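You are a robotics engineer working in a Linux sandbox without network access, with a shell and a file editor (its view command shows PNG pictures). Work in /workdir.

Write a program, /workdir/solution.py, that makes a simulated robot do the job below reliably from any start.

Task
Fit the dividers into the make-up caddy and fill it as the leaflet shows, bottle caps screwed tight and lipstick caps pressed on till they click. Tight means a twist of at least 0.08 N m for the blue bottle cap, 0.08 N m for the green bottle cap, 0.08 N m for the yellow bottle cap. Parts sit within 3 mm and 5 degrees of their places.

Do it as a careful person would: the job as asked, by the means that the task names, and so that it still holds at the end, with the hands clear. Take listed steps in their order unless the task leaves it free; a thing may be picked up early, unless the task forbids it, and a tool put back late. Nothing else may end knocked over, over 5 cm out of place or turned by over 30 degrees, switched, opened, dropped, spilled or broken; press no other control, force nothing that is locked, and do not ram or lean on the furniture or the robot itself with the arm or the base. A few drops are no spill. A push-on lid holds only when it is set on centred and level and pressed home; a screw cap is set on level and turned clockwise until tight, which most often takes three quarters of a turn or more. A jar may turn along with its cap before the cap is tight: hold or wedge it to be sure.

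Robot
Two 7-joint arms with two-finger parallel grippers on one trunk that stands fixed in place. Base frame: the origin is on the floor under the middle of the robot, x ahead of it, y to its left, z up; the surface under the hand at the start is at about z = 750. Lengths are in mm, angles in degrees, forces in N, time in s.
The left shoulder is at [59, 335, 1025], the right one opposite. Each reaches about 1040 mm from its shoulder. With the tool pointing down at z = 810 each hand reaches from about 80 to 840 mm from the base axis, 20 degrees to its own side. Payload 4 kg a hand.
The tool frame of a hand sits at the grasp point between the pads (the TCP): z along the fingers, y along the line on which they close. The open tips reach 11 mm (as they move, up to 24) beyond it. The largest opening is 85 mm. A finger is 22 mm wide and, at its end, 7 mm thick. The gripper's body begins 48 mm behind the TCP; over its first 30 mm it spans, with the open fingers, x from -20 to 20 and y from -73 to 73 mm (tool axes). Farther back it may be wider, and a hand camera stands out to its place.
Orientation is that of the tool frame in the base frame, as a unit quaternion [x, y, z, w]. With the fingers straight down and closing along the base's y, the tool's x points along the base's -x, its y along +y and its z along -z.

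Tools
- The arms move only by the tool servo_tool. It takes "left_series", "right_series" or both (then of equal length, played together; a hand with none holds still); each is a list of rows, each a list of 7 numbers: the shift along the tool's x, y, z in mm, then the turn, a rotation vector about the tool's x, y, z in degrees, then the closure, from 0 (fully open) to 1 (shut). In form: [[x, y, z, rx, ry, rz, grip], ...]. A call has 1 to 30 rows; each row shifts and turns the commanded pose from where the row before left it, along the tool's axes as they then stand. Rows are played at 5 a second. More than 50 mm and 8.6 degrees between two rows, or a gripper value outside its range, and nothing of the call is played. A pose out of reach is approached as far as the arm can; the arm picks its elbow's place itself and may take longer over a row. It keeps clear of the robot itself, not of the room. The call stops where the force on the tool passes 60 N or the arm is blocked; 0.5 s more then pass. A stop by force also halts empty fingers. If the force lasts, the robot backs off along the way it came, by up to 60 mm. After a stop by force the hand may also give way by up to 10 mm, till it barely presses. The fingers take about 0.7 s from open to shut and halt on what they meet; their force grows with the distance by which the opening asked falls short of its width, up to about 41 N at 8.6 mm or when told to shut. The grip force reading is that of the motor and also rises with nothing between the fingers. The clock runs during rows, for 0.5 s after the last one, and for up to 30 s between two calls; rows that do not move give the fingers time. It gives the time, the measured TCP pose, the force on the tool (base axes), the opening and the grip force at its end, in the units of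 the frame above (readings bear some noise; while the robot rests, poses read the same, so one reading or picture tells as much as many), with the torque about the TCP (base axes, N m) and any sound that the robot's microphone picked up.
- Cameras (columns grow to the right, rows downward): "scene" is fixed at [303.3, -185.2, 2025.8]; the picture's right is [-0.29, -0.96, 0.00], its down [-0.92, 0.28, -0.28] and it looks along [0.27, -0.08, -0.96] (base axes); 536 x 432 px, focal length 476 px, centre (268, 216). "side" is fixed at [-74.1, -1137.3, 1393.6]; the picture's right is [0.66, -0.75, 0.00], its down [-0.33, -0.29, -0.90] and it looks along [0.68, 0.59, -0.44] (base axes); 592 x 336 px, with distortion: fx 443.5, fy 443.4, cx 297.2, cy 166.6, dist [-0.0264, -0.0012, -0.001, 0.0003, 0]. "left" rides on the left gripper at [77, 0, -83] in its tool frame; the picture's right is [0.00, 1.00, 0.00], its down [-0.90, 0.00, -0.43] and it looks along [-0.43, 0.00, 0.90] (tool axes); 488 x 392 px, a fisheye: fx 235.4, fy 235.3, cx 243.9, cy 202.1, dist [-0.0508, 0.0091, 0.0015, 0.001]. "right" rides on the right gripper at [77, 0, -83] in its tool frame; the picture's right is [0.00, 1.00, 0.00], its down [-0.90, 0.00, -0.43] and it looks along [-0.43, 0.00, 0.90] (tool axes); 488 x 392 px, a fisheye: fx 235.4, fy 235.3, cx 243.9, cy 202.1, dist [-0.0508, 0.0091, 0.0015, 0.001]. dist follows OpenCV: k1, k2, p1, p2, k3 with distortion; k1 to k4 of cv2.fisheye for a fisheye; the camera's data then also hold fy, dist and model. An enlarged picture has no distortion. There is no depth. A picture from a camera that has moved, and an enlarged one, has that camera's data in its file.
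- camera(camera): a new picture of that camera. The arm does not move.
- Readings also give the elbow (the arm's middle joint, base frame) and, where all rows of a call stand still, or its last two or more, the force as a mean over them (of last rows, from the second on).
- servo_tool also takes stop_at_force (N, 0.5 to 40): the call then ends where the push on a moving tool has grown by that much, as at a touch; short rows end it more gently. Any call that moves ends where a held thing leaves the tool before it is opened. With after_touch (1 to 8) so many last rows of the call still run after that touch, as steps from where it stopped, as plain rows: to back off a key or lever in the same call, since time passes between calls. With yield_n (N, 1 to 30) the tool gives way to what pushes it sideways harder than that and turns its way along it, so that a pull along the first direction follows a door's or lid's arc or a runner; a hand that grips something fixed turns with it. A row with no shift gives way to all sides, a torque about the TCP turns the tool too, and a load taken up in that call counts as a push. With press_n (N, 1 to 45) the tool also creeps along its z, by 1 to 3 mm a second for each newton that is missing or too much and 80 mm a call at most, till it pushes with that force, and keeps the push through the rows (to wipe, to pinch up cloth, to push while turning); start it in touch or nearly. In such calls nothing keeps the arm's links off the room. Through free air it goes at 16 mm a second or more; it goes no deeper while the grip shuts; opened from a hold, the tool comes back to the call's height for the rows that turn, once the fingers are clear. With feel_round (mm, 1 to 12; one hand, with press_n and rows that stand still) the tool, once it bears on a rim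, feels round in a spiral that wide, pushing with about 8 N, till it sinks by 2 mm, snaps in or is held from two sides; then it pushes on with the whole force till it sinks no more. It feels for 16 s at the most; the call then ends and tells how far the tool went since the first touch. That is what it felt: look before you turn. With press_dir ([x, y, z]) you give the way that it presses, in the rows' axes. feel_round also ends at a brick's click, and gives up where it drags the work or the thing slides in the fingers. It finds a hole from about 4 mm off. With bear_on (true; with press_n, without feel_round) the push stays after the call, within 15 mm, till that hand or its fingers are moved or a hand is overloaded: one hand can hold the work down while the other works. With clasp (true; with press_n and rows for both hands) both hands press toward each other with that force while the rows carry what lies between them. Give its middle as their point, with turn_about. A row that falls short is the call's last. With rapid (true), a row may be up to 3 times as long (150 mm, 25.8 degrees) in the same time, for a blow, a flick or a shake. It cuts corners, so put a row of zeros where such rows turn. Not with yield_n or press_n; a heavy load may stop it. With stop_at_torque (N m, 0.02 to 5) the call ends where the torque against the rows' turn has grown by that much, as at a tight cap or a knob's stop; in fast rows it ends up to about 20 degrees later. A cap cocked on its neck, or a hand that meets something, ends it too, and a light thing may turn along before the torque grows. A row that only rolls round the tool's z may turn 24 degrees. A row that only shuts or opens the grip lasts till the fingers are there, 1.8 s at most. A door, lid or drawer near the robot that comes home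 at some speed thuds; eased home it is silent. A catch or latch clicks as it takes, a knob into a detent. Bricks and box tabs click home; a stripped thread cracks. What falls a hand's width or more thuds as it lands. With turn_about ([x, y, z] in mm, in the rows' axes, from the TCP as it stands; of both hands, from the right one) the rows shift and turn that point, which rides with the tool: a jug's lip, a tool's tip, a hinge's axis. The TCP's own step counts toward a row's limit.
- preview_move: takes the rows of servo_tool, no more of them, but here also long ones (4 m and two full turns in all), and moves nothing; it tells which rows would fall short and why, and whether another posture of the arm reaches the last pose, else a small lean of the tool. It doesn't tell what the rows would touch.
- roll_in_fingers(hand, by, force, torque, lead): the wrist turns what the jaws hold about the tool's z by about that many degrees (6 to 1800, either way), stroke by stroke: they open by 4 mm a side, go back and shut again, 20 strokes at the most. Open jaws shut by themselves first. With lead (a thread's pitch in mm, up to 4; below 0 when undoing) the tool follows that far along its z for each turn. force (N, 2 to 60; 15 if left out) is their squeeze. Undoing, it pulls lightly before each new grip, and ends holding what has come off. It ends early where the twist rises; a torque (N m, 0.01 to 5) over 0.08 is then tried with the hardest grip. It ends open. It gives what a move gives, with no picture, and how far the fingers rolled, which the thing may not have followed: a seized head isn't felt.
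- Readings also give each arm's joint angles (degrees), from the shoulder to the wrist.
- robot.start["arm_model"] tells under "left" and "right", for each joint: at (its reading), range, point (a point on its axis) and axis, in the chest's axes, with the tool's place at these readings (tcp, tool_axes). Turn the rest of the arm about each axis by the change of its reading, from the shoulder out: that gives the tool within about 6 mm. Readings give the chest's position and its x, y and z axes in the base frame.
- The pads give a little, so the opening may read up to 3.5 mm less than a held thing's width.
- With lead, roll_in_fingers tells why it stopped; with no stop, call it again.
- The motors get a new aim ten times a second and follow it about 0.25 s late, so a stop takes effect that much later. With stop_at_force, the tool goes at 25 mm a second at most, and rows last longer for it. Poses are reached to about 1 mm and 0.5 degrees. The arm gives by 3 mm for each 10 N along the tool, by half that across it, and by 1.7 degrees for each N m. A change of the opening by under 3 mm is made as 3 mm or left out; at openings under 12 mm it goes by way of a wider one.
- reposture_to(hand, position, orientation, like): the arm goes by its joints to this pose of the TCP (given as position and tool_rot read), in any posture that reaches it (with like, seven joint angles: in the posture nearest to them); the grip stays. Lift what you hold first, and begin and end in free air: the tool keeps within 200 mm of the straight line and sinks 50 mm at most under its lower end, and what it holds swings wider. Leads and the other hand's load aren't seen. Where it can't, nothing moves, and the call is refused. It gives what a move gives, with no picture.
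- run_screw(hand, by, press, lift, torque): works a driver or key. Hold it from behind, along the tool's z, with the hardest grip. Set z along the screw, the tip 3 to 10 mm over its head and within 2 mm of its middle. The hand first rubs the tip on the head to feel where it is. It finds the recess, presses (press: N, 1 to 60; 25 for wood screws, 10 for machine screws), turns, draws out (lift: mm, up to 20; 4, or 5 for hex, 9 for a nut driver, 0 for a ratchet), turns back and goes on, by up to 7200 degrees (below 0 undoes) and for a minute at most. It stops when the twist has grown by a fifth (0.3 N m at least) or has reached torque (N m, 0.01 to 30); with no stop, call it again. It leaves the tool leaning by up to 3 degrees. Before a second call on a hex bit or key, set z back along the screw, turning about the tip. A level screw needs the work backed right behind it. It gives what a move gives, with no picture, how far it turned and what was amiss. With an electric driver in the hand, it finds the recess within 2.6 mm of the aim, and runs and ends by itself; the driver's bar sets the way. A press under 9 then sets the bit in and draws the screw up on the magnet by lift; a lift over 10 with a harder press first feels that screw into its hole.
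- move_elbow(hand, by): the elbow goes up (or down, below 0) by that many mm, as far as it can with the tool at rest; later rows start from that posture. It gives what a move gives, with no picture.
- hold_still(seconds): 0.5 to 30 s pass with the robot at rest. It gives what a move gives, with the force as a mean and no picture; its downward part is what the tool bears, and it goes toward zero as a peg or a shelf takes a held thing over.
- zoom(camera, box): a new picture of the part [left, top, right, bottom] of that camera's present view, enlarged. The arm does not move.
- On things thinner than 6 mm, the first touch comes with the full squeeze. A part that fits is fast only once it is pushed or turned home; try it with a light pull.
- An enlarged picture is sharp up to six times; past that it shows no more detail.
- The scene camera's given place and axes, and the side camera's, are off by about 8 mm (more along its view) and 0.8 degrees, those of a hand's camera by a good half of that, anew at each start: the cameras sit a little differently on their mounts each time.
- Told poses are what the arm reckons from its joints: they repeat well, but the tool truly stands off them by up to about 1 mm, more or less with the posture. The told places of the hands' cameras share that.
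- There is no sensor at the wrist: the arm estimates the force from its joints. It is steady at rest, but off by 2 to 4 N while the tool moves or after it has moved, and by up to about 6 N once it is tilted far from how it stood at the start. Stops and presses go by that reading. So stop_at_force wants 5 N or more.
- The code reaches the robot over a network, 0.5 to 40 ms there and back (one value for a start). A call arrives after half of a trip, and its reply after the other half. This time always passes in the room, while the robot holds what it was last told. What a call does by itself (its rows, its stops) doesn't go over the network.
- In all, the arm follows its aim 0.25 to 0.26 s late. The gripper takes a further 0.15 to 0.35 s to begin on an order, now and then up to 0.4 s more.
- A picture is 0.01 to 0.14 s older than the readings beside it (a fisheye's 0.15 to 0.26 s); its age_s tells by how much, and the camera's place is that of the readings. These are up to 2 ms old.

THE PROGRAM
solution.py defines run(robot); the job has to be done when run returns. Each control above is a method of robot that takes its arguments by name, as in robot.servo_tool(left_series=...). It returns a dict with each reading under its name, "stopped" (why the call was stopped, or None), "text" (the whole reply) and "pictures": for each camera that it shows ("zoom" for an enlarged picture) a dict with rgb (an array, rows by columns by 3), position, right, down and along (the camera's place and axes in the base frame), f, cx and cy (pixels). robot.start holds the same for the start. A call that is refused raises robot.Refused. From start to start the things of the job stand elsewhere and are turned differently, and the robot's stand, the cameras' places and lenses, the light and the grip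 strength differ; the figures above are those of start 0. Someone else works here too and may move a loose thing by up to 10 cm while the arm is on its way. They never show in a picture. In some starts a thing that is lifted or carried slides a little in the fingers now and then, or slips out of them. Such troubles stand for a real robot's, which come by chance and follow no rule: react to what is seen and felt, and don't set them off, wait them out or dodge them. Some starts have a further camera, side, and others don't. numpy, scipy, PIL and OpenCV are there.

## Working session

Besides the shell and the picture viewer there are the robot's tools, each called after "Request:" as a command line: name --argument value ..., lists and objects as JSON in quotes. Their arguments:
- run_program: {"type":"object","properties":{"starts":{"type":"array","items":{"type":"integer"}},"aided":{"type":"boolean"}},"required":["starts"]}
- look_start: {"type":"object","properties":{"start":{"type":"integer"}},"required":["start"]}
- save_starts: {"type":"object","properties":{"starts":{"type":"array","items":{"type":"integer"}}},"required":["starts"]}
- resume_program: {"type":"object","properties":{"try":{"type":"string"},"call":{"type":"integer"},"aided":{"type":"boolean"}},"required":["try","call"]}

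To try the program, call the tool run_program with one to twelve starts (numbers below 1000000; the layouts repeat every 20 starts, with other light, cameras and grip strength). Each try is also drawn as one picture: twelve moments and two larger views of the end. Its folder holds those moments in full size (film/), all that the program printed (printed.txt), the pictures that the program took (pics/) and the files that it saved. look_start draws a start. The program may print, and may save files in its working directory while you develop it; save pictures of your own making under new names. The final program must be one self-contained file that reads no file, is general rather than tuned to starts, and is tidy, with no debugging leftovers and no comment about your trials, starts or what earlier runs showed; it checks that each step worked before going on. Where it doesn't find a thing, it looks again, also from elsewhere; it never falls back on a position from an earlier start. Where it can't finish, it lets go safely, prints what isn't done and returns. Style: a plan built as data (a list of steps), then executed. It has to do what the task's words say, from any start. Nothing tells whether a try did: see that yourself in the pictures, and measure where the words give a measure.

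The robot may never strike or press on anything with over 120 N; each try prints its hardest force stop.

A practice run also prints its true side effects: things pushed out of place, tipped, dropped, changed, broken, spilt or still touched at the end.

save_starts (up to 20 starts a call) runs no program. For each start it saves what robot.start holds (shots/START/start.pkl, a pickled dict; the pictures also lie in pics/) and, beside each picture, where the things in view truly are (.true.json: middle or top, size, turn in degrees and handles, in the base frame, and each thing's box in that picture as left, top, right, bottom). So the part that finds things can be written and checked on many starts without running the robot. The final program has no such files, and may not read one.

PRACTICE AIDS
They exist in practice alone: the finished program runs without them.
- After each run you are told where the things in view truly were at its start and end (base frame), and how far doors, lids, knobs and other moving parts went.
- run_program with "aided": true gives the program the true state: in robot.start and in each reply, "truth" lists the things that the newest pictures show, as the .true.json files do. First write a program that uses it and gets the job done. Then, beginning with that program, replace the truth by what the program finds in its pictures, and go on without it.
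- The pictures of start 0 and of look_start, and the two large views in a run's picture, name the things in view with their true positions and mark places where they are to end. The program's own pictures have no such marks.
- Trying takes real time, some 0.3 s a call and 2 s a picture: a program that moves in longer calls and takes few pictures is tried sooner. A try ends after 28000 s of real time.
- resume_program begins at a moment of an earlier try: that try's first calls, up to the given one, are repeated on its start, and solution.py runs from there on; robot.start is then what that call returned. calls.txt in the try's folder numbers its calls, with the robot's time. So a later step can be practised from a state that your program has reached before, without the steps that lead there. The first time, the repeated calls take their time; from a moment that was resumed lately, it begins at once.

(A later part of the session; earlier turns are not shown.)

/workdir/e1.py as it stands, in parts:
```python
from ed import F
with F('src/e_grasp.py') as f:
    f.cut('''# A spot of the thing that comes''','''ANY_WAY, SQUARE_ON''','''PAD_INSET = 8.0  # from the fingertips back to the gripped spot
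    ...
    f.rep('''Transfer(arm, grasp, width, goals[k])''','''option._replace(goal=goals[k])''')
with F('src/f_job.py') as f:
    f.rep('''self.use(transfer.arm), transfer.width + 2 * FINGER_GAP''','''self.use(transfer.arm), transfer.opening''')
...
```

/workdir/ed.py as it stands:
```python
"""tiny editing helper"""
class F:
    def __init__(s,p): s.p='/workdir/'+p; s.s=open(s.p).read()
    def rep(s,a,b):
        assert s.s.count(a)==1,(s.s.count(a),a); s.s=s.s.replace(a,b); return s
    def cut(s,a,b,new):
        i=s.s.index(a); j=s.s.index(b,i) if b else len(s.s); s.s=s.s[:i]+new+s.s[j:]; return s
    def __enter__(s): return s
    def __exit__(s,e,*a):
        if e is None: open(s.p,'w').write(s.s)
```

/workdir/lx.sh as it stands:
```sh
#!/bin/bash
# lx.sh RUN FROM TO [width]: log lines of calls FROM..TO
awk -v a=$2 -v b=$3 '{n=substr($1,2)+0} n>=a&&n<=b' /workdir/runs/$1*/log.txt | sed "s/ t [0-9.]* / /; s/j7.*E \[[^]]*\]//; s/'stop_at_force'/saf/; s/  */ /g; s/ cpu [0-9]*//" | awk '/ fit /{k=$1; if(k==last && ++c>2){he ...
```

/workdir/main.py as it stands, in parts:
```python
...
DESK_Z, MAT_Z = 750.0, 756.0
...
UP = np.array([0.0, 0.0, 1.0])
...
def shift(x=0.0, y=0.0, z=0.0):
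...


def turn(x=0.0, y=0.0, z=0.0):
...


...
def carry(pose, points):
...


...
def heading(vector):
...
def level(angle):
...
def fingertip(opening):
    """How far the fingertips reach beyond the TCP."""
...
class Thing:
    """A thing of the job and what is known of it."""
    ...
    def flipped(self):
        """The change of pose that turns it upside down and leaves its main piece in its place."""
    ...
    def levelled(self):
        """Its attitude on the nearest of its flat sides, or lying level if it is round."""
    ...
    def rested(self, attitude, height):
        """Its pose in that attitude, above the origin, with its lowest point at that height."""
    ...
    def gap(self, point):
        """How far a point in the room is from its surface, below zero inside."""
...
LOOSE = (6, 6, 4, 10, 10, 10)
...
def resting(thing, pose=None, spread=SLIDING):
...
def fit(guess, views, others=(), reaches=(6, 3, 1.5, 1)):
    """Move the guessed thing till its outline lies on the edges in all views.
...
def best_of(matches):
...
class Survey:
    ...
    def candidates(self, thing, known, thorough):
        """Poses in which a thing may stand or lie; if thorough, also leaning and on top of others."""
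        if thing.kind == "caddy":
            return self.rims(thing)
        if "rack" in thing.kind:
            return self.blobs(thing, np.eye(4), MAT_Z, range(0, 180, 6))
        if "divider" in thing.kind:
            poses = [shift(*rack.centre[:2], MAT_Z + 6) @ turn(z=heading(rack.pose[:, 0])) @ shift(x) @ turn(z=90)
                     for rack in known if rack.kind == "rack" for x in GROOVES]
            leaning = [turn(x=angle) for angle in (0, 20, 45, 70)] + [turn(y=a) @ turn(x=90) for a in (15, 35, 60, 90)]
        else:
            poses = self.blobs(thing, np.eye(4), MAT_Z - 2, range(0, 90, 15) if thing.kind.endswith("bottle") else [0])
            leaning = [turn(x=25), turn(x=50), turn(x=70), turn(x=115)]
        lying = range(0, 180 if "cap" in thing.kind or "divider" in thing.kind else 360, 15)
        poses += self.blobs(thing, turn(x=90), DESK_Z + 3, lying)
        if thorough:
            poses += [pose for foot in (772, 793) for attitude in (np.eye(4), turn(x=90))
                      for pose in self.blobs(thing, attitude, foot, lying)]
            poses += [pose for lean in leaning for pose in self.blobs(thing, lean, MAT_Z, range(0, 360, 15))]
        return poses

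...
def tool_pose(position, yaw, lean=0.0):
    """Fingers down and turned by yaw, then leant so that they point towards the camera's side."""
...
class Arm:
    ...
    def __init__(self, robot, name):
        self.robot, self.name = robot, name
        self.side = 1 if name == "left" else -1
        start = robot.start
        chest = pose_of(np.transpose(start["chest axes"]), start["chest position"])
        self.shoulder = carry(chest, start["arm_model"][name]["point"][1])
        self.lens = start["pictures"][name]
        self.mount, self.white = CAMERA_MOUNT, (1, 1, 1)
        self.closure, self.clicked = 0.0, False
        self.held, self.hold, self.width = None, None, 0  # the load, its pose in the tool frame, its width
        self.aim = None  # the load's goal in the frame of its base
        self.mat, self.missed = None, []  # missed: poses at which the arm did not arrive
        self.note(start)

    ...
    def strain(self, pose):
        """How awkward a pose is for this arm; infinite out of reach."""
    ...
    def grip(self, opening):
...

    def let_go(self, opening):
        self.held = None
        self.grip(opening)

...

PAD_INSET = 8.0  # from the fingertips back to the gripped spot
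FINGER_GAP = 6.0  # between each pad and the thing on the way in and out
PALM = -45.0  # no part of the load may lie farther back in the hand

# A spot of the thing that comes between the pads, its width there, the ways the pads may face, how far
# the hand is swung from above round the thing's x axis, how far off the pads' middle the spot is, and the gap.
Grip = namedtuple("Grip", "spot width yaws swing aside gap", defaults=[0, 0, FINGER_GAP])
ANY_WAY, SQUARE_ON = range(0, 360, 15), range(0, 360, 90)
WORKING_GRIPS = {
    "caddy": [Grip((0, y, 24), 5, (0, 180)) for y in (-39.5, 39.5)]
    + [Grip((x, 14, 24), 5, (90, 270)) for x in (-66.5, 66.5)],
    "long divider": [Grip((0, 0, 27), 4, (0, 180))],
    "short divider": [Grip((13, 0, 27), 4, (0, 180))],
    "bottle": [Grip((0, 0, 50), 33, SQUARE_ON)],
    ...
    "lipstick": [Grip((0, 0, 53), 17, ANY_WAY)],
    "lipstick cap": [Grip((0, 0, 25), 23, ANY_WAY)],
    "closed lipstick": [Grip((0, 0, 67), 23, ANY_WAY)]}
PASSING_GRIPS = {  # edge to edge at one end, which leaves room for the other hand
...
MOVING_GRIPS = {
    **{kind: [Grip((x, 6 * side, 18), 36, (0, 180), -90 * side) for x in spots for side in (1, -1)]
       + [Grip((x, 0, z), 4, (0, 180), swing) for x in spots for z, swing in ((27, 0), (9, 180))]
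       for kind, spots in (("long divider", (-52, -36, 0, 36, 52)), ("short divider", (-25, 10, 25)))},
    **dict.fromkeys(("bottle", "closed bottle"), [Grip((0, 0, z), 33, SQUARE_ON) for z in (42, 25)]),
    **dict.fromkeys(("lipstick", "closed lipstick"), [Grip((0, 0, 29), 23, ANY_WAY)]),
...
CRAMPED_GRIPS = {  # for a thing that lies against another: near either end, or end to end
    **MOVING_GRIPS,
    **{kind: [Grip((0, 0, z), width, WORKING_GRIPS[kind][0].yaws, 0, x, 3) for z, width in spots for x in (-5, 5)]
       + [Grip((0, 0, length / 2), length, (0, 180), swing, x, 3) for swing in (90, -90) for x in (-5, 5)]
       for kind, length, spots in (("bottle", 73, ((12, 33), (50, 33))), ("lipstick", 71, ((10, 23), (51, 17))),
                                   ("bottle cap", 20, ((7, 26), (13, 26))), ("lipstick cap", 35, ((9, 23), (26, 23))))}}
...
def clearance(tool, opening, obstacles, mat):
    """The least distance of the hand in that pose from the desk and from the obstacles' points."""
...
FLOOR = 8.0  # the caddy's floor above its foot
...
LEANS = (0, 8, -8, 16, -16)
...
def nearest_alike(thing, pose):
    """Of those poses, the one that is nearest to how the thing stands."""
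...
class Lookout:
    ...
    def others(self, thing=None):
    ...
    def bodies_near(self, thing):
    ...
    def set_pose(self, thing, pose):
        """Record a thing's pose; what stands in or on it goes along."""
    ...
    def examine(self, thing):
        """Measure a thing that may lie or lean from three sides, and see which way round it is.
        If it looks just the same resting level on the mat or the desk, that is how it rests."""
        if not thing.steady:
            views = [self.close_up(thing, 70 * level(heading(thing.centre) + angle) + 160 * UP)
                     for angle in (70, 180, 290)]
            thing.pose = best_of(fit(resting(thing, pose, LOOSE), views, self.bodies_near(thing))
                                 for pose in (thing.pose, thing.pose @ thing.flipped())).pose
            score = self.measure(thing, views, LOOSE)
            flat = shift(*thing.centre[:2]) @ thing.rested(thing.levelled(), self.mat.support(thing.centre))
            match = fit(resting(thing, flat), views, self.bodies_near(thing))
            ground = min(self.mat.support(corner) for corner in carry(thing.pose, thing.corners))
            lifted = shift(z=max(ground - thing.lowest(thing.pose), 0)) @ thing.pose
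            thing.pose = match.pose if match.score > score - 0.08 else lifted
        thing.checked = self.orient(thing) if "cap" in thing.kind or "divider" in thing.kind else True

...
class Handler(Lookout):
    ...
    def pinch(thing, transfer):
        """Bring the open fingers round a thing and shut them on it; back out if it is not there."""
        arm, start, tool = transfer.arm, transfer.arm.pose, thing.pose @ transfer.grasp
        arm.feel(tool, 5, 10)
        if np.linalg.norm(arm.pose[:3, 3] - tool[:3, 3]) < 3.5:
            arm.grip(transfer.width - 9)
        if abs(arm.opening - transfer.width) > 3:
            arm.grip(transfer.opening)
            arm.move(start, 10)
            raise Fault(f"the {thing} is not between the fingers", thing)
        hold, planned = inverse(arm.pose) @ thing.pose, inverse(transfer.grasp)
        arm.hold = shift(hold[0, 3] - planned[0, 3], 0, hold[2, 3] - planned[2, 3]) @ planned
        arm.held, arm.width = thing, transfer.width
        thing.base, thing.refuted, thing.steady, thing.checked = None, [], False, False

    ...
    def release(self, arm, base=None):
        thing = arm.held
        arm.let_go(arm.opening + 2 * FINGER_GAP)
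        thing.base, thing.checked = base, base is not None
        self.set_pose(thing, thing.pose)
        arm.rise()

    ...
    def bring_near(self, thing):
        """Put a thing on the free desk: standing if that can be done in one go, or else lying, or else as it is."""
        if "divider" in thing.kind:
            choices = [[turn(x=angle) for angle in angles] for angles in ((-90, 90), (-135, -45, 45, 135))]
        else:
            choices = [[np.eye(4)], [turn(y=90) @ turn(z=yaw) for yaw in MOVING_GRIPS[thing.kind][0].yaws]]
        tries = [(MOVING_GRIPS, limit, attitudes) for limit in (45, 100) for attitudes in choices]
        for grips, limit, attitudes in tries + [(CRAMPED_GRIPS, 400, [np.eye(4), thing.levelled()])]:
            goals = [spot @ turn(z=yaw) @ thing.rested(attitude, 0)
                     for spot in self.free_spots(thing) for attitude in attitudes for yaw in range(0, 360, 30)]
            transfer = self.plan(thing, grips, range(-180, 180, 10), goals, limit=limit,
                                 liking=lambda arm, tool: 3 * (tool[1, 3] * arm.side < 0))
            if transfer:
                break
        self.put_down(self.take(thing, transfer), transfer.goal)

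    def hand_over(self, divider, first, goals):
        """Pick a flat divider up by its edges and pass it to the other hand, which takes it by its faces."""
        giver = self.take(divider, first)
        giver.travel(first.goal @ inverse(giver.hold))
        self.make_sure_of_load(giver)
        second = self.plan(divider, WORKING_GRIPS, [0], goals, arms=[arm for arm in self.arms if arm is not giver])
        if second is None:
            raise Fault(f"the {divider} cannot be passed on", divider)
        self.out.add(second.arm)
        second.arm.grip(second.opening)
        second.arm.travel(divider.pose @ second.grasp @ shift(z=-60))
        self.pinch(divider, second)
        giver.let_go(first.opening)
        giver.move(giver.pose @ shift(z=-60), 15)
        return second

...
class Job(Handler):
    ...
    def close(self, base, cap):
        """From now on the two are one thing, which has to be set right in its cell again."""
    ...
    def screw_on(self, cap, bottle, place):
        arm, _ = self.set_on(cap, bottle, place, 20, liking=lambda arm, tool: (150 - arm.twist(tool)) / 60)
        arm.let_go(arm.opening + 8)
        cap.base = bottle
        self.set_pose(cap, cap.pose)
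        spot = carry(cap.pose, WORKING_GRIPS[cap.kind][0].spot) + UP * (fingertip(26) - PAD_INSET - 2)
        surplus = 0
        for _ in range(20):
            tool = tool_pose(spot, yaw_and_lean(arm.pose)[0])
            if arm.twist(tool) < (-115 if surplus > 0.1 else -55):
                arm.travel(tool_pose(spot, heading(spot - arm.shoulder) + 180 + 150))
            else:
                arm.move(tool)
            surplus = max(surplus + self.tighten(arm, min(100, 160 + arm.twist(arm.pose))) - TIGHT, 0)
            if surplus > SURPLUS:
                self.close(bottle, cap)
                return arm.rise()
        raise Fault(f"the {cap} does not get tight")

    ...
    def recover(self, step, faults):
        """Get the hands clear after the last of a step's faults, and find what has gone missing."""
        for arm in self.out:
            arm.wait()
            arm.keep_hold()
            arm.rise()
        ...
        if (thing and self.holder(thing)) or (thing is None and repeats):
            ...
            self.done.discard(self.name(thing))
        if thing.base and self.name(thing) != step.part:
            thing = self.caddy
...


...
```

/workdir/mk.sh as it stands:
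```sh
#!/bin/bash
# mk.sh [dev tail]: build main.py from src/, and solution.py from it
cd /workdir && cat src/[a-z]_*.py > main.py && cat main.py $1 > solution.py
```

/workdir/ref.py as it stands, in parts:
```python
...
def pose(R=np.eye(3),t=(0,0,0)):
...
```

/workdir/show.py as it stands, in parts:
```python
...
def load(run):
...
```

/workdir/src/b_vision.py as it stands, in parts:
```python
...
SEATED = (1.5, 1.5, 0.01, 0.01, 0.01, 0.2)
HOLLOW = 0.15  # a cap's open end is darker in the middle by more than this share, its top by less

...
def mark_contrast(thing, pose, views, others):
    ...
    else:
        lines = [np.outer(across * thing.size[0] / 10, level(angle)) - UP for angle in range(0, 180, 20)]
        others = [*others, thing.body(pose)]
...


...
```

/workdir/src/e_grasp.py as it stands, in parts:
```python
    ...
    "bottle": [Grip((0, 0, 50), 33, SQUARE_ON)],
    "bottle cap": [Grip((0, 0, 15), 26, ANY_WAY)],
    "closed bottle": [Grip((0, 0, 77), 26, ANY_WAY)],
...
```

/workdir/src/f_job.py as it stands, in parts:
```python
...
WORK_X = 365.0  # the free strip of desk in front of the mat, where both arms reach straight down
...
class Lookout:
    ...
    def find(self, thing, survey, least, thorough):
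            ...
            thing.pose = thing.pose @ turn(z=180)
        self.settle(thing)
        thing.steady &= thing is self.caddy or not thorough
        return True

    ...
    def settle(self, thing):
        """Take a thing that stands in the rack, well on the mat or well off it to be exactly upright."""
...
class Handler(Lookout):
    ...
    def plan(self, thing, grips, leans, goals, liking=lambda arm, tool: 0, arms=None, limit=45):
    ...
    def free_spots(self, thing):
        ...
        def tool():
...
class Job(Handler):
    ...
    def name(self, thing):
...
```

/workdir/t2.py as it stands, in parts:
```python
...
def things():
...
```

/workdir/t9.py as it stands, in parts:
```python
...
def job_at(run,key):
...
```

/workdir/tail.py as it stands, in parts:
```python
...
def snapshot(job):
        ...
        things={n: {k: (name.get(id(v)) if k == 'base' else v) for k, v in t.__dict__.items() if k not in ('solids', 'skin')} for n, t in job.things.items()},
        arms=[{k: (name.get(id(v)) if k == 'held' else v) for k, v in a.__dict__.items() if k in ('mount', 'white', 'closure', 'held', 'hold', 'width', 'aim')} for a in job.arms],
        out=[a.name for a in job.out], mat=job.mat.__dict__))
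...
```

```bash
cd /workdir; python3 - <<'EOF'
from ed import F
with F('src/b_vision.py') as f:
    f.rep("lines = [np.outer(across * thing.size[0] / 10, level(angle)) - UP for angle in range(0, 180, 20)]",
          "lines = [np.outer(across * thing.size[0] / 10.5, level(angle)) for angle in range(0, 180, 20)]")
    f.rep("HOLLOW = 0.15 ","HOLLOW = 0.18 ")
with F('src/f_job.py') as f:
    f.rep("""        self.settle(thing)
        thing.checked = thing.steady
""","""        self.settle(thing)
""")
EOF
./mk.sh; cat > t12.py <<'EOF'
from t9 import *
job=job_at('031_start9','purple lipstick')
for n in list(job.things):
    if not job.things[n].base and n not in('caddy','rack'): job.things[n].pose=None
for kind in ('lipstick cap','bottle cap','lipstick','bottle'):
  for y in (170,230,-170):
    t=Thing(kind,'red');row=''
    for yaw in range(0,360,30):
        t.pose=shift(WORK_X,y,DESK_Z)@turn(z=yaw)@t.rested(turn(y=90),0)
        goals=[spot@turn(z=a)@t.rested(np.eye(4),0) for spot in job.free_spots(t) for a in range(0,360,30)]
        r='--'
        for lim in (20,25,30,45,100):
            tr=job.plan(t,MOVING_GRIPS,range(-180,180,10),goals,limit=lim,liking=lambda arm, tool: 3 * (tool[1, 3] * arm.side < 0))
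            if tr: r=f'{lim}{tr.arm.name[0]}';break
        row+=f' {yaw}:{r}'
    print(kind,y,row,flush=True)
EOF
timeout 550 python3 t12.py
```

```text
lipstick cap 170  0:20l 30:20l 60:20l 90:20l 120:-- 150:-- 180:-- 210:25r 240:20l 270:-- 300:20l 330:20l
lipstick cap 230  0:20l 30:20l 60:20l 90:20l 120:-- 150:-- 180:-- 210:-- 240:20l 270:20l 300:20l 330:20l
lipstick cap -170  0:20r 30:20r 60:20r 90:-- 120:20r 150:20l 180:-- 210:-- 240:-- 270:20r 300:20r 330:20r
bottle cap 170  0:20l 30:20l 60:20l 90:20l 120:-- 150:-- 180:-- 210:20r 240:20l 270:-- 300:20l 330:20l
bottle cap 230  0:20l 30:20l 60:20l 90:20l 120:-- 150:-- 180:-- 210:-- 240:20l 270:20l 300:20l 330:20l
bottle cap -170  0:20r 30:20r 60:20r 90:-- 120:20r 150:20l 180:-- 210:-- 240:-- 270:20r 300:20r 330:20r
lipstick 170  0:20l 30:20l 60:20l 90:20l 120:-- 150:-- 180:-- 210:25r 240:20l 270:-- 300:20l 330:20l
lipstick 230  0:20l 30:20l 60:20l 90:20l 120:-- 150:-- 180:-- 210:-- 240:20l 270:20l 300:20l 330:20l
lipstick -170  0:20r 30:20r 60:20l 90:-- 120:20r 150:20l 180:-- 210:-- 240:-- 270:20r 300:20r 330:20r
bottle 170  0:20l 30:20l 60:20l 90:20l 120:-- 150:-- 180:-- 210:20l 240:20l 270:-- 300:20l 330:20l
bottle 230  0:20l 30:20l 60:20l 90:20l 120:-- 150:-- 180:-- 210:-- 240:20l 270:20l 300:20l 330:20l
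bottle -170  0:20r 30:20r 60:20r 90:-- 120:20r 150:20l 180:-- 210:-- 240:-- 270:20r 300:20r 330:20r
```

```bash
cd /workdir; grep -n "FAULT\|STEP\|DROP" runs/033_start20/log.txt | cut -c1-140 | tail -40; ./lx.sh 033 1755 1800 200 50
```

```text
996:[1016] STEP orange lipstick
1009:[1025] DROP orange lipstick row 5
1011:[1026] FAULT the orange lipstick has slipped from the fingers
1019:[1038] STEP orange lipstick+
1058:[1074] STEP purple lipstick
1078:[1084] DROP purple lipstick row 1
1080:[1085] FAULT the purple lipstick has slipped from the fingers
1112:[1147] STEP purple lipstick+
1182:[1199] STEP red lipstick cap
1199:[1211] DROP red lipstick cap row 4
1201:[1212] FAULT the red lipstick cap has slipped from the fingers
1209:[1224] STEP red lipstick cap+
1250:[1260] STEP red lipstick++
1276:[1284] STEP orange lipstick cap
1293:[1296] DROP orange lipstick cap row 7
1295:[1297] FAULT the orange lipstick cap has slipped from the fingers
1303:[1309] STEP orange lipstick cap+
1367:[1359] FAULT the orange lipstick cap does not go on
1370:[1362] STEP orange lipstick cap++
1386:[1375] FAULT the orange lipstick cap does not go on
1394:[1383] STEP orange lipstick cap+++
1537:[1484] STEP orange lipstick++
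1543:[1490] STEP purple lipstick cap
1568:[1512] DROP purple lipstick cap row 9
1570:[1513] FAULT the purple lipstick cap has slipped from the fingers
1578:[1525] STEP purple lipstick cap+
1738:[1640] FAULT there is no good grip on the purple lipstick cap
1746:[1652] STEP purple lipstick cap++
1900:[1762] STEP purple lipstick++
1916:[1768] FAULT there is no way to take the purple closed lipstick
1949:[1831] STEP purple lipstick+++
1957:[1840] FAULT the purple closed lipstick is not where it was
1987:[1900] STEP purple lipstick++++
2002:[1913] FAULT the purple closed lipstick is not where it was
2033:[1974] STEP purple lipstick+++++
2078:[2010] STEP all parts
2112:[2022] FAULT out of place: red lipstick, blue bottle
2114:[2024] STEP blue bottle++
2126:[2030] STEP red lipstick+++
2138:[2036] STEP all parts+
[1755] l 2 [391. 45.1 877.2] F [ 0.6 -0.2 -0.3] Mz 0.17 w 22.3 23.6 
[1756] l 2 [391.2 44.5 876.9] F [ 1.2 -0.5 -0.4] Mz 0.07 w 22.3 23.6 
[1757] l 10 {saf: 10} [390.4 44.5 846.8] F [1.1 0. 0.1] Mz 0.15 w 22.3 24.0 
[1758] l 7 {saf: 7} [391.5 44.9 842.5] F [ 0.2 -0.4 1.8] Mz 0.07 w 22.3 23.6 stopped in row 7 (left hand): touch
[1759] l 5 {'press_n': 12} [391.8 44.1 841. ] F [-1.3 1.5 12.6] Mz 0.08 w 22.3 23.8 heard: snap
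[1760] l 1 [391.8 44. 841.2] F [ 0.2 -0.3 -0.6] Mz -0.01 w 34.4 0.1 
[1761] l 4 [391.3 45.1 867.6] F [ 0.7 -0.2 -0.3] Mz 0.09 w 34.4 0.0 
[1762] l 2 [392.3 43.8 873.7] F [ 0.5 -1. -0.4] Mz 0.18 w 34.4 0.2 
[1762] STEP purple lipstick++
[1762] inspect purple closed lipstick
[1763] l 4 [312.5 -0.4 873.5] F [ 0.6 0.1 -1.1] Mz 0.1 w 34.4 0.1 
[1766] l 11 [343.2 7.6 893.6] F [-0.1 -0.8 -0.1] Mz 0.0 w 34.4 0.1 
[1768] fit 408 cream caddy views 2 score 0.82 moved [0.1 1.1 0. ] [-0. -0. -0.1] at [366. 2.5 769. ] err [-0. 0.5 0. ] yaw 0.27 tilt 0.0 0
[1768] fit 409 purple closed lipstick views 2 score 0.64 moved [-0.1 -2.5 -0. ] [ 0. -0. -1.] at [390.4 43.6 793.5] err [ 0.4 -0.4 0.5] yaw tilt 0.0 0
[1768] fit 410 purple closed lipstick views 2 score 0.45 moved [-1.6 -0.1 -0. ] [ 0. -0. 3.6] at [390.4 43.6 793.5] err [ 0.4 -0.4 0.5] yaw tilt 0.0 0
   ...
[1768] nudge purple closed lipstick
[1768] plan purple closed lipstick
[1768] plan -> None
[1768] take purple closed lipstick
[1768] FAULT there is no way to take the purple closed lipstick
[1770] l 2 [343.1 7.4 893.5] F [-0.1 -0.8 0.1] Mz 0.01 w 34.4 0.0 
[1770] find_again purple closed lipstick
[1771] l 5 [377.7 16.6 895.3] F [ 0.6 -0.3 -0.5] Mz 0.23 w 34.4 0.0 
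[1772] l 1 [377.6 16.6 895.4] F [ 0.6 -0.1 -0.5] Mz 0.23 w 85.2 0.1 
[1775] l 8 [279.7 60.2 863.7] F [ 0.2 -1. 0.1] Mz 0.2 w 85.2 0.0 
[1778] l 5 [340.8 -44.3 861.9] F [ 0.4 0.1 -0.6] Mz 0.09 w 85.2 0.1 
[1780] found 15 purple closed lipstick score 0.6 at [380.3 38.8 798.5] tilt 20.79 true ([390.0, 44.0, 793.0], 0)
[1780] find_all purple closed lipstick
[1781] l 12 [371. 339.5 930.8] F [ 0.7 -0.1 -0.2] Mz 0.11 w 85.2 0.0 
[1782] r 16 [ 480.3 -289. 959.3] F [-1.6 -1. -0.6] Mz -0.01 w 34.4 0.0 
[1783] r 1 [ 480.1 -289.2 959.7] F [-2.3 -1.5 0. ] Mz -0.01 w 85.2 0.1 
[1786] r 6 [ 480.1 -119.1 960.4] F [2. 0.6 1. ] Mz -0.2 w 85.2 0.1 
[1789] r 16 [ 370.5 -341. 928.7] F [-1.4 -0.3 0.6] Mz -0.08 w 85.2 0.0 
[1790] l 16 [480. 170.7 959.6] F [ 0.5 -0.2 -0.6] Mz 0.05 w 85.2 0.0 
[1793] l 6 [479.7 0.4 959.4] F [-0.2 -0.8 -0.4] Mz 0.16 w 85.2 0.1 
[1796] l 21 [639. -0.5 960.5] F [ 0.3 -0.5 0. ] Mz 0.07 w 85.2 0.1 
[1799] l 6 [646.3 179. 960.3] F [ 0.1 -0.9 0.1] Mz 0.06 w 85.2 0.0 
```

```bash
cd /workdir; grep '^\[1768\]' runs/033_start20/log.txt | cut -c1-200; cat > t13.py <<'EOF'
from t9 import *
job=job_at('033_start20','purple lipstick++')
F=pickle.load(open('runs/033_start20/fits.pkl','rb'))
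job.set_pose(job.caddy,F[408]['pose']);t=job.things['purple lipstick']
for i in range(409,417):
    if F[i]['kind']!='closed lipstick': break
    job.set_pose(t,F[i]['pose'])
    goal=nearest_alike(t,job.caddy.pose@shift(44,-22,FLOOR))
    r=[]
    for lim in (20,30,45,100,400):
        tr=job.plan(t,WORKING_GRIPS,LEANS[:3],[goal],limit=lim)
        r.append(bool(tr))
    print(i,F[i]['score'],t.centre,r)
for n,o in job.things.items(): print(n,o.pose is not None and o.centre,o.base)
EOF
python3 t13.py
```

```text
[1768] fit 408 cream caddy views 2 score 0.82 moved [0.1 1.1 0. ] [-0.  -0.  -0.1] at [366.    2.5 769. ] err [-0.   0.5  0. ] yaw 0.27 tilt 0.0 0
[1768] fit 409 purple closed lipstick views 2 score 0.64 moved [-0.1 -2.5 -0. ] [ 0. -0. -1.] at [390.4  43.6 793.5] err [ 0.4 -0.4  0.5] yaw  tilt 0.0 0
[1768] fit 410 purple closed lipstick views 2 score 0.45 moved [-1.6 -0.1 -0. ] [ 0.  -0.   3.6] at [390.4  43.6 793.5] err [ 0.4 -0.4  0.5] yaw  tilt 0.0 0
[1768] fit 411 purple closed lipstick views 2 score 0.65 moved [-0.8 -1.3 -0. ] [ 0.  -0.  -0.3] at [390.4  43.6 793.5] err [ 0.4 -0.4  0.5] yaw  tilt 0.0 0
[1768] fit 412 purple closed lipstick views 2 score 0.65 moved [ 0.8 -1.3 -0. ] [ 0.  -0.  -0.3] at [390.4  43.6 793.5] err [ 0.4 -0.4  0.5] yaw  tilt 0.0 0
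[1768] fit 413 purple closed lipstick views 2 score 0.65 moved [ 1.2  0.2 -0. ] [0.  0.  6.4] at [390.4  43.6 793.5] err [ 0.4 -0.4  0.5] yaw  tilt 0.0 0
[1768] fit 414 purple closed lipstick views 2 score 0.65 moved [ 0.8  1.3 -0. ] [ 0.  -0.  -0.4] at [390.4  43.6 793.5] err [ 0.4 -0.4  0.5] yaw  tilt 0.0 0
[1768] fit 415 purple closed lipstick views 2 score 0.63 moved [-0.8  1.3 -0. ] [0.  0.  0.5] at [390.4  43.6 793.5] err [ 0.4 -0.4  0.5] yaw  tilt 0.0 0
[1768] nudge purple closed lipstick cpu 180
[1768] plan purple closed lipstick cpu 180
[1768]   plan -> None
[1768] take purple closed lipstick cpu 180
[1768] FAULT there is no way to take the purple closed lipstick
409 0.6371681415929203 [390.4  43.6 796.5] [True, True, True, True, True]
410 0.45045045045045046 [390.4  43.6 796.5] [False, False, False, False, False]
411 0.6460176991150443 [390.4  43.6 796.5] [True, True, True, True, True]
412 0.6460176991150443 [390.4  43.6 796.5] [True, True, True, True, True]
413 0.6548672566371682 [390.4  43.6 796.5] [False, False, False, False, False]
414 0.6460176991150443 [390.4  43.6 796.5] [True, True, True, True, True]
415 0.6283185840707964 [390.4  43.6 796.5] [True, True, True, True, True]
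416 0.5797101449275363 [381.   44.3 797.9] [False, True, True, True, True]
caddy [366.    2.5 769. ] None
rack [754.4 199.2 764. ] None
long divider [371.    2.5 776.9] cream caddy
first short divider [366.1 -19.6 776.3] cream caddy
second short divider [366.8  24.  776.9] cream caddy
blue bottle [348.5 -40.6 799. ] cream caddy
green bottle [349.3   2.9 799. ] cream caddy
yellow bottle [350.4  46.7 799. ] cream caddy
red lipstick [387.1 -42.9 796.5] cream caddy
orange lipstick [388.5   1.9 796.5] cream caddy
purple lipstick [381.   44.3 797.9] cream caddy
```

```bash
cd /workdir; cat > t13.py <<'EOF'
from t9 import *
job=job_at('033_start20','purple lipstick++')
F=pickle.load(open('runs/033_start20/fits.pkl','rb'))
job.set_pose(job.caddy,F[408]['pose']);t=job.things['purple lipstick']
job.set_pose(t,F[413]['pose'])
goal=nearest_alike(t,job.caddy.pose@shift(44,-22,FLOOR))
ob=np.vstack([carry(o.pose,o.skin) for o in job.others(t)])
for yaw in range(0,180,5):
    g=shift(0,0,67)@tool_pose((0,0,0),yaw,0)@shift(0,0,PAD_INSET-fingertip(23))
    print(yaw,round(heading((t.pose@g)[:,1])),[round(clearance(p@g,o,ob,job.mat),1) for o in (35,29) for p in (t.pose,goal)],[round(a.strain(t.pose@g),1) for a in job.arms])
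for o in job.others(t): print(o,carry(o.pose,o.skin)[:,2].max())
EOF
python3 t13.py
```

```text
0 -128 [np.float64(1.3), np.float64(-0.1), np.float64(2.3), np.float64(0.9)] [0.0, 0.0]
5 -123 [np.float64(0.5), np.float64(0.5), np.float64(1.6), np.float64(1.4)] [0.0, 0.0]
10 -118 [np.float64(-0.7), np.float64(1.3), np.float64(2.1), np.float64(2.4)] [0.0, 0.0]
15 -113 [np.float64(-0.6), np.float64(1.7), np.float64(0.6), np.float64(3.7)] [0.0, 0.0]
20 -108 [np.float64(-1.6), np.float64(0.4), np.float64(1.4), np.float64(3.3)] [0.0, 0.0]
25 -103 [np.float64(-0.9), np.float64(1.2), np.float64(2.1), np.float64(4.2)] [0.0, 0.0]
30 -98 [np.float64(-0.5), np.float64(1.8), np.float64(2.5), np.float64(4.8)] [0.0, 0.0]
35 -93 [np.float64(-0.3), np.float64(2.2), np.float64(2.7), np.float64(5.2)] [0.0, 0.0]
40 -88 [np.float64(-0.3), np.float64(2.3), np.float64(2.7), np.float64(5.3)] [0.0, 0.0]
45 -83 [np.float64(-0.8), np.float64(2.0), np.float64(2.2), np.float64(5.0)] [0.0, 0.0]
50 -78 [np.float64(-1.1), np.float64(1.2), np.float64(1.7), np.float64(4.2)] [0.0, 0.0]
55 -73 [np.float64(-1.6), np.float64(1.2), np.float64(1.2), np.float64(4.0)] [0.0, 0.0]
60 -68 [np.float64(-0.8), np.float64(0.4), np.float64(1.0), np.float64(3.4)] [0.0, 0.0]
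65 -63 [np.float64(0.8), np.float64(1.4), np.float64(1.5), np.float64(2.3)] [0.0, 0.0]
70 -58 [np.float64(1.7), np.float64(0.5), np.float64(2.8), np.float64(1.4)] [0.0, 0.0]
75 -53 [np.float64(1.0), np.float64(-0.1), np.float64(2.2), np.float64(0.9)] [0.0, 0.0]
80 -48 [np.float64(0.2), np.float64(-1.2), np.float64(1.5), np.float64(0.1)] [0.0, 0.0]
85 -43 [np.float64(-0.6), np.float64(-1.7), np.float64(0.8), np.float64(-0.7)] [0.0, 0.0]
90 -38 [np.float64(-1.2), np.float64(-1.8), np.float64(0.2), np.float64(-0.9)] [0.0, 0.0]
95 -33 [np.float64(-2.0), np.float64(-2.2), np.float64(0.0), np.float64(-0.8)] [0.0, 0.0]
100 -28 [np.float64(-2.3), np.float64(-3.0), np.float64(-0.2), np.float64(-1.9)] [0.0, 0.0]
105 -23 [np.float64(-2.6), np.float64(-4.3), np.float64(-0.4), np.float64(-2.2)] [0.0, 0.0]
110 -18 [np.float64(-2.8), np.float64(-4.6), np.float64(-0.5), np.float64(-2.3)] [np.float64(0.1), 0.0]
115 -13 [np.float64(-2.9), np.float64(-4.7), np.float64(-0.4), np.float64(-2.2)] [np.float64(0.2), 0.0]
120 -8 [np.float64(-2.8), np.float64(-4.6), np.float64(0.2), np.float64(-1.9)] [np.float64(0.3), 0.0]
125 -3 [np.float64(-2.4), np.float64(-4.3), np.float64(0.6), np.float64(-1.3)] [np.float64(0.4), 0.0]
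130 2 [np.float64(-2.5), np.float64(-4.3), np.float64(0.4), np.float64(-1.3)] [np.float64(0.5), 0.0]
135 7 [np.float64(-2.8), np.float64(-4.6), np.float64(-0.1), np.float64(-1.9)] [np.float64(0.6), 0.0]
140 12 [np.float64(-3.0), np.float64(-4.7), np.float64(-0.5), np.float64(-2.2)] [np.float64(0.7), 0.0]
145 17 [np.float64(-2.9), np.float64(-4.6), np.float64(-0.6), np.float64(-2.3)] [np.float64(0.8), 0.0]
150 22 [np.float64(-2.2), np.float64(-4.3), np.float64(-0.6), np.float64(-2.2)] [np.float64(0.9), 0.0]
155 27 [np.float64(-1.5), np.float64(-3.0), np.float64(0.2), np.float64(-1.9)] [np.float64(1.0), 0.0]
160 32 [np.float64(-1.0), np.float64(-2.2), np.float64(0.3), np.float64(-0.8)] [inf, 0.0]
165 37 [np.float64(-1.0), np.float64(-1.8), np.float64(0.3), np.float64(-0.9)] [inf, 0.0]
170 42 [np.float64(-0.8), np.float64(-1.7), np.float64(0.6), np.float64(-0.7)] [inf, 0.0]
175 47 [np.float64(-0.1), np.float64(-1.1), np.float64(1.4), np.float64(0.1)] [inf, 0.0]
cream caddy 788.0009562689759
wood rack 772.0
pink long divider 795.1818981551227
pink short divider 794.5465388564976
pink short divider 795.1138587894419
blue closed bottle 839.9963458147101
green closed bottle 840.00332670086
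yellow closed bottle 840.0112246375845
red closed lipstick 835.000639100208
orange closed lipstick 835.0007565357635
```

```bash
cd /workdir; cat > t13.py <<'EOF'
from t9 import *
job=job_at('033_start20','purple lipstick++')
F=pickle.load(open('runs/033_start20/fits.pkl','rb'))
job.set_pose(job.caddy,F[408]['pose']);job.set_pose(job.things['purple lipstick'],F[413]['pose'])
for name,x in (('purple lipstick',44),('orange lipstick',0)):
  t=job.things[name]
  goal=nearest_alike(t,job.caddy.pose@shift(x,-22,FLOOR))
  ob=np.vstack([carry(o.pose,o.skin) for o in job.others(t)])
  for z,o in ((67,35),(67,31),(67,29),(72,35),(72,31)):
    r=[]
    for yaw in range(0,180,10):
        g=shift(0,0,z)@tool_pose((0,0,0),yaw,0)@shift(0,0,PAD_INSET-fingertip(23))
        r.append(min(clearance(p@g,o,ob,job.mat) for p in (t.pose,goal)))
    print(name,z,o,np.array(r))
EOF
python3 t13.py
```

```text
purple lipstick 67 35 [-0.1 -0.7 -1.6 -0.5 -0.3 -1.1 -0.8  0.5 -1.2 -1.8 -3.  -4.6 -4.6 -4.3 -4.7 -4.3 -2.2 -1.7]
purple lipstick 67 31 [ 0.1  1.3  0.4  1.5  1.7  0.9  0.9  1.1 -0.7 -1.  -2.9 -3.1 -2.9 -2.3 -3.  -3.1 -1.7 -0.8]
purple lipstick 67 29 [ 0.9  2.1  1.4  2.5  2.7  1.7  1.   1.4  0.1 -0.9 -1.9 -2.3 -1.9 -1.3 -2.2 -2.2 -0.8 -0.7]
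purple lipstick 72 35 [ 2.3 -0.7 -1.6 -0.5 -0.3 -1.1 -0.8  2.   2.9 -1.  -3.  -4.6 -4.6 -4.3 -4.7 -4.3 -1.5  1.5]
purple lipstick 72 31 [ 2.9  1.3  0.4  1.5  1.7  0.9  0.9  3.3  2.8  0.1 -2.9 -3.1 -2.9 -2.3 -3.  -3.1 -0.8  1.5]
orange lipstick 67 35 [ 0.9 -0.9 -1.6 -2.7 -4.2 -4.1 -3.8 -4.2 -3.8 -1.9 -1.6  0.2 -1.2 -1.5 -0.7 -0.7 -1.6 -0.7]
orange lipstick 67 31 [ 1.4 -0.3 -0.6 -2.5 -2.8 -2.4 -1.8 -2.7 -2.7 -1.2 -0.6  0.4  0.6  0.5  1.3  1.3  0.3  0.9]
orange lipstick 67 29 [ 1.8  0.4 -0.5 -1.5 -1.9 -1.4 -0.8 -1.7 -1.7 -0.6 -0.3  1.2  1.4  1.5  2.3  2.3  1.1  1.5]
orange lipstick 72 35 [ 1.5  3.  -0.6 -2.7 -4.2 -4.1 -3.8 -4.2 -3.8 -1.3  1.8  1.8 -1.2 -1.5 -0.7 -0.7 -1.6 -0.7]
orange lipstick 72 31 [ 2.3  3.   0.4 -2.5 -2.8 -2.4 -1.8 -2.7 -2.7 -0.6  1.8  3.4  0.6  0.5  1.3  1.3  0.3  0.9]
```

```bash
cd /workdir; cp -r src src_bak4; python3 - <<'EOF'
from ed import F
with F('src/e_grasp.py') as f:
    f.rep('''    "lipstick cap": [Grip((0, 0, 25), 23, ANY_WAY)],
    "closed lipstick": [Grip((0, 0, 67), 23, ANY_WAY)]}''','''    "lipstick cap": [Grip((0, 0, z), 23, ANY_WAY, gap=4) for z in (25, 29)],
    "closed lipstick": [Grip((0, 0, z), 23, ANY_WAY, gap=4) for z in (67, 72)]}''')
    f.rep('''PAD_INSET = 8.0  # from the fingertips back to the gripped spot
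FINGER_GAP = 6.0  # between each pad and the thing on the way in and out
''','''PAD_INSET = 8.0  # from the fingertips back to the gripped spot
''')
    f.rep('''# the hand is swung from above round the thing's x axis, how far off the pads' middle the spot is, and the gap.
Grip = namedtuple("Grip", "spot width yaws swing aside gap", defaults=[0, 0, FINGER_GAP])''',
'''# the hand is swung from above round the thing's x axis, how far off the pads' middle the spot is, and
# the gap between each pad and the thing on the way in and out.
Grip = namedtuple("Grip", "spot width yaws swing aside gap", defaults=[0, 0, 6])''')
with F('src/d_arm.py') as f:
    f.rep('''        self.held, self.hold, self.width = None, None, 0  # the load, its pose in the tool frame, its width
        self.aim = None  # the load's goal in the frame of its base
''','''        self.held, self.hold = None, None  # the load and its pose in the tool frame
        self.width, self.loose = 0, 0  # the load's width, and the opening that frees it
        self.aim = None  # the load's goal in the frame of its base
''')
    f.rep('''    def let_go(self, opening):
        self.held = None
        self.grip(opening)''','''    def let_go(self):
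        self.held = None
        self.grip(self.loose)''')
with F('src/f_job.py') as f:
    f.rep("arm.held, arm.width = thing, transfer.width","arm.held, arm.width, arm.loose = thing, transfer.width, transfer.opening")
    f.rep('''        arm.let_go(arm.opening + 2 * FINGER_GAP)
        thing.base,''','''        arm.let_go()
        thing.base,''')
    f.rep("giver.let_go(first.opening)","giver.let_go()")
    f.rep("        arm.let_go(arm.opening + 8)\n","        arm.let_go()\n")
    f.rep('''        arm.let_go(arm.opening + 2 * FINGER_GAP)
        self.close(''','''        arm.let_go()
        self.close(''')
    f.cut('''        if "divider" in thing.kind:
            choices =''','''            transfer = self.plan(thing, grips, range(-180''','''        def turned(attitudes, yaws=range(0, 360, 30)):
            return [turn(z=yaw) @ attitude for attitude in attitudes for yaw in yaws]

        if "divider" in thing.kind:
            choices = [turned(turn(x=angle) for angle in angles) for angles in ((-90, 90), (-135, -45, 45, 135))]
        else:
            lying = [turn(y=90) @ turn(z=yaw) for yaw in MOVING_GRIPS[thing.kind][0].yaws]
            choices = [turned([np.eye(4)]), turned(lying, range(-60, 61, 30))]
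        tries = [(MOVING_GRIPS, limit, attitudes) for limit in (45, 100) for attitudes in choices]
        for grips, limit, attitudes in tries + [(CRAMPED_GRIPS, 400, turned([np.eye(4), thing.levelled()]))]:
            goals = [spot @ thing.rested(attitude, 0) for spot in self.free_spots(thing) for attitude in attitudes]
''')
    f.rep('''        """Put a thing on the free desk: standing if that can be done in one go, or else lying, or else as it is."""
''','''        """Put a thing on the free desk: standing if that can be done in one go, or else lying with its top
        away from the robot, ready to be stood up, or else as it is."""
''')
    f.rep('''            thing.pose = best_of(fit(resting(thing, pose, LOOSE), views, self.bodies_near(thing))
                                 for pose in (thing.pose, thing.pose @ thing.flipped())).pose
''','''            top = np.array([0, 0, thing.size[2]])
            plumb = shift(*carry(thing.pose, top)) @ thing.levelled() @ shift(*-top)
            thing.pose = best_of(fit(resting(thing, pose, LOOSE), views, self.bodies_near(thing))
                                 for pose in (thing.pose, thing.pose @ thing.flipped(), plumb)).pose
''')
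    f.rep("if thing.base and self.name(thing) != step.part:","if thing.base and (self.name(thing) != step.part or not repeats):")
with F('tail.py') as f:
    f.rep("'width', 'aim')","'width', 'loose', 'aim')")
EOF
./mk.sh; grep -n "FINGER_GAP\|let_go" main.py; grep -n "def bring_near" -A24 main.py; awk 'length>120' main.py; cat ed.py
```

```text
889:    def let_go(self):
1389:        arm.let_go()
1452:        giver.let_go()
1593:        arm.let_go()
1631:        arm.let_go()
1420:    def bring_near(self, thing):
1421-        """Put a thing on the free desk: standing if that can be done in one go, or else lying with its top
1422-        away from the robot, ready to be stood up, or else as it is."""
1423-        def turned(attitudes, yaws=range(0, 360, 30)):
1424-            return [turn(z=yaw) @ attitude for attitude in attitudes for yaw in yaws]
1425-
1426-        if "divider" in thing.kind:
1427-            choices = [turned(turn(x=angle) for angle in angles) for angles in ((-90, 90), (-135, -45, 45, 135))]
1428-        else:
1429-            lying = [turn(y=90) @ turn(z=yaw) for yaw in MOVING_GRIPS[thing.kind][0].yaws]
1430-            choices = [turned([np.eye(4)]), turned(lying, range(-60, 61, 30))]
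1431-        tries = [(MOVING_GRIPS, limit, attitudes) for limit in (45, 100) for attitudes in choices]
1432-        for grips, limit, attitudes in tries + [(CRAMPED_GRIPS, 400, turned([np.eye(4), thing.levelled()]))]:
1433-            goals = [spot @ thing.rested(attitude, 0) for spot in self.free_spots(thing) for attitude in attitudes]
1434-            transfer = self.plan(thing, grips, range(-180, 180, 10), goals, limit=limit,
1435-                                 liking=lambda arm, tool: 3 * (tool[1, 3] * arm.side < 0))
1436-            if transfer:
1437-                break
1438-        self.put_down(self.take(thing, transfer), transfer.goal)
1439-
1440-    def hand_over(self, divider, first, goals):
1441-        """Pick a flat divider up by its edges and pass it to the other hand, which takes it by its faces."""
1442-        giver = self.take(divider, first)
1443-        giver.travel(first.goal @ inverse(giver.hold))
1444-        self.make_sure_of_load(giver)
"""tiny editing helper"""
class F:
    def __init__(s,p): s.p='/workdir/'+p; s.s=open(s.p).read()
    def rep(s,a,b):
        assert s.s.count(a)==1,(s.s.count(a),a); s.s=s.s.replace(a,b); return s
    def cut(s,a,b,new):
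        i=s.s.index(a); j=s.s.index(b,i) if b else len(s.s); s.s=s.s[:i]+new+s.s[j:]; return s
    def __enter__(s): return s
    def __exit__(s,e,*a):
        if e is None: open(s.p,'w').write(s.s)
```

```bash
cd /workdir; python3 - <<'EOF'
from ed import F
with F('src/e_grasp.py') as f:
    f.rep('"bottle cap": [Grip((0, 0, 15), 26, ANY_WAY)],','"bottle cap": [Grip((0, 0, 15), 26, ANY_WAY, gap=4)],')
EOF
./sm.sh 032_start23 | cut -c1-3000; python3 mkr.py 032_start23 'red lipstick cap' -at 'red lipstick cap+' && python3 -m py_compile solution.py
```

```text
== 032_start23
[0] the cameras [8] the desk find_all [34] caddy [44] FAULT cream caddy has slipped from the fingers find_again {0 0.14 [508.4 -33.5 764.5] tilt 62.98 | [509, -126, 792], 0} {1 0.87 [570.7 -24.1 774.3] tilt 0.62 | [571, -24, 775], 0} [56] caddy+ [75] longD [106] first shortD [138] second shortD [168] blueB [178] FAULT blueB has slipped from the fingers find_again {2 0.97 [704.7  43.6 773.6] tilt 91.29 | [706, 44, 772], 90} [190] blueB+ bring_near bring_near [268] greenB bring_near <thud> [278] FAULT greenB has slipped from the fingers find_again {3 0.83 [623.6  -3.1 773.3] tilt 90.85 | [624, -4, 772], 90} [290] greenB+ bring_near [342] yellowB <thud> [353] FAULT yellowB has slipped from the fingers find_again {4 0.86 [ 353.3 -126.7  766.2] tilt 91.27 | [355, -127, 766], 90} [365] yellowB+ bring_near [419] blueB cap [434] FAULT blueB cap has slipped from the fingers find_again {5 1 [ 555.4 -185.1  764.4] tilt 0.42 | [556, -185, 766], 0} [446] blueB cap+ ~.. ~0.17 ~.. ~0.12 ~0.26 ~0.32 [546] blueB++ nudge [570] greenB cap [584] FAULT greenB cap has slipped from the fingers find_again {6 0.99 [569.2  79.8 766.1] tilt 1.22 | [569, 80, 766], 0} [596] greenB cap+ ~-0.11 ~.. ~0.36 ~0.35 [682] greenB++ nudge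 [706] yellowB cap <thud> [719] FAULT yellowB cap has slipped from the fingers find_again {7 0.98 [432.2 -49.4 760.7] tilt 5.31 | [432, -49, 760], 0} [731] yellowB cap+ ~.. ~0.17 ~0.1 ~0.27 ~0.32 [830] yellowB++ nudge [854] redL <thud> [864] FAULT redL has slipped from the fingers find_again {8 0.92 [421.6 149.6 762.6] tilt 88.56 | [421, 150, 761], 90} [876] redL+ bring_near bring_near [957] orangeL [976] FAULT orangeL has slipped from the fingers find_again {9 0.85 [808.4 174.2 773.6] tilt 81.04 | [809, 174, 773], 80} [988] orangeL+ bring_near bring_near nudge [1084] purpleL <thud> [1094] FAULT purpleL has slipped from the fingers find_again {10 0.77 [511.6 110.6 766.8] tilt 89.75 | [511, 110, 768], 90} [1106] purpleL+ bring_near nudge [1178] redL cap [1191] FAULT redL cap has slipped from the fingers find_again {11 0.64 [426.9 -11.6 763. ] tilt 92.66 | [428, -11, 761], 88} find_all [1244] found 12 wood full rack score 0.42 at [690.4 223.8 776.3] tilt 0.17 true None {13 0.75 [426.3 -12.  763.6] tilt 95.93 | [428, -11, 761], 88} {14 0.69 [427.3 -11.3 761. ] tilt 97.25 | [428, -11, 761], 88} [1253] redL cap+ [1265] FAULT redL cap is not where it was find_again {15 0.56 [426.8 -11.5 759.7] tilt 95.52 | [428, -11, 761], 88} find_all [1316] found 16 wood full rack score 0.43 at [690.6 223.9 775.8] tilt 0.17 true None {17 0.64 [426.6 -11.8 760. ] tilt 82.46 | [428, -11, 761], 88} {18 0.65 [426.8 -12.5 761.9] tilt 98.67 | [428, -11, 761], 88} [1325] redL cap++ [1337] FAULT redL cap is not where it was find_again {19 0.61 [425.8 -12.3 764.4] tilt 70.77 | [428, -11, 761], 88} find_all [1388] found 20 wood full rack score 0.44 at [690.3 223.8 776.1] tilt 0.24 true None {21 0.63 [425.8 -12.2 763.1] tilt 48.11 | [428, -11, 761], 88} {22 0.66 [427.1 -11.8 761.4] 
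032_start23 call 1253
```

Request:
resume_program --try "032_start23" --call 1253 --aided true

```text
start 23: the program ran to its end; ended at 2137 s after 225 calls; force stops 0; side effects: none; picture: runs/034_start23/film.png
truly, at the start (base frame, mm): cream make-up caddy middle [606.0, -26.0, 775.0], turned -87.0 degrees; long pink divider middle [688.0, 271.0, 780.0], turned -87.0 degrees; short pink divider middle [690.0, 223.0, 780.0], turned -87.0 degrees; short pink divider middle [692.0, 175.0, 780.0], turned -87.0 degrees; red lipstick middle [613.0, 88.0, 791.0], turned 90.0 degrees; orange lipstick middle [761.0, 173.0, 791.0], turned -129.0 degrees; purple lipstick middle [512.0, 160.0, 791.0], turned -177.0 degrees; blue lotion bottle middle [693.0, 7.0, 792.0], turned 40.0 degrees; green lotion bottle middle [751.0, -4.0, 792.0], turned -179.0 degrees; yellow lotion bottle middle [509.0, -126.0, 792.0], turned -89.0 degrees; red lipstick cap middle [508.0, -57.0, 773.0], turned 111.0 degrees; orange lipstick cap middle [719.0, -332.0, 773.0], turned -152.0 degrees; purple lipstick cap middle [634.0, -199.0, 773.0], turned 174.0 degrees; blue bottle cap middle [558.0, -185.0, 766.0], turned -66.0 degrees; green bottle cap middle [568.0, 81.0, 766.0], turned -109.0 degrees; yellow bottle cap middle [487.0, -14.0, 766.0], turned -103.0 degrees
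truly, at the end (base frame, mm): cream make-up caddy middle [368.0, 1.0, 769.0], turned -93.0 degrees; long pink divider middle [363.0, 1.0, 776.0], turned 177.0 degrees; short pink divider middle [367.0, -21.0, 776.0], turned -93.0 degrees; short pink divider middle [369.0, 23.0, 776.0], turned -93.0 degrees; red lipstick middle [350.0, 44.0, 793.0], turned -138.0 degrees; orange lipstick middle [346.0, 2.0, 793.0], turned -112.0 degrees; purple lipstick middle [344.0, -42.0, 793.0], turned -72.0 degrees; blue lotion bottle middle [388.0, 43.0, 794.0], turned -3.0 degrees; green lotion bottle middle [385.0, -1.0, 794.0], turned -94.0 degrees; yellow lotion bottle middle [382.0, -44.0, 794.0], turned -3.0 degrees; red lipstick cap middle [350.0, 44.0, 818.0], turned 1.0 degrees; orange lipstick cap middle [346.0, 2.0, 818.0], turned -168.0 degrees; purple lipstick cap middle [344.0, -42.0, 818.0], turned 179.0 degrees; blue bottle cap middle [388.0, 43.0, 830.0], turned 105.0 degrees; green bottle cap middle [385.0, -1.0, 830.0], turned -76.0 degrees; yellow bottle cap middle [382.0, -44.0, 830.0], turned 9.0 degrees
purple lipstick cap: the purple lipstick cap is not where it was
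The caddy is filled.
```

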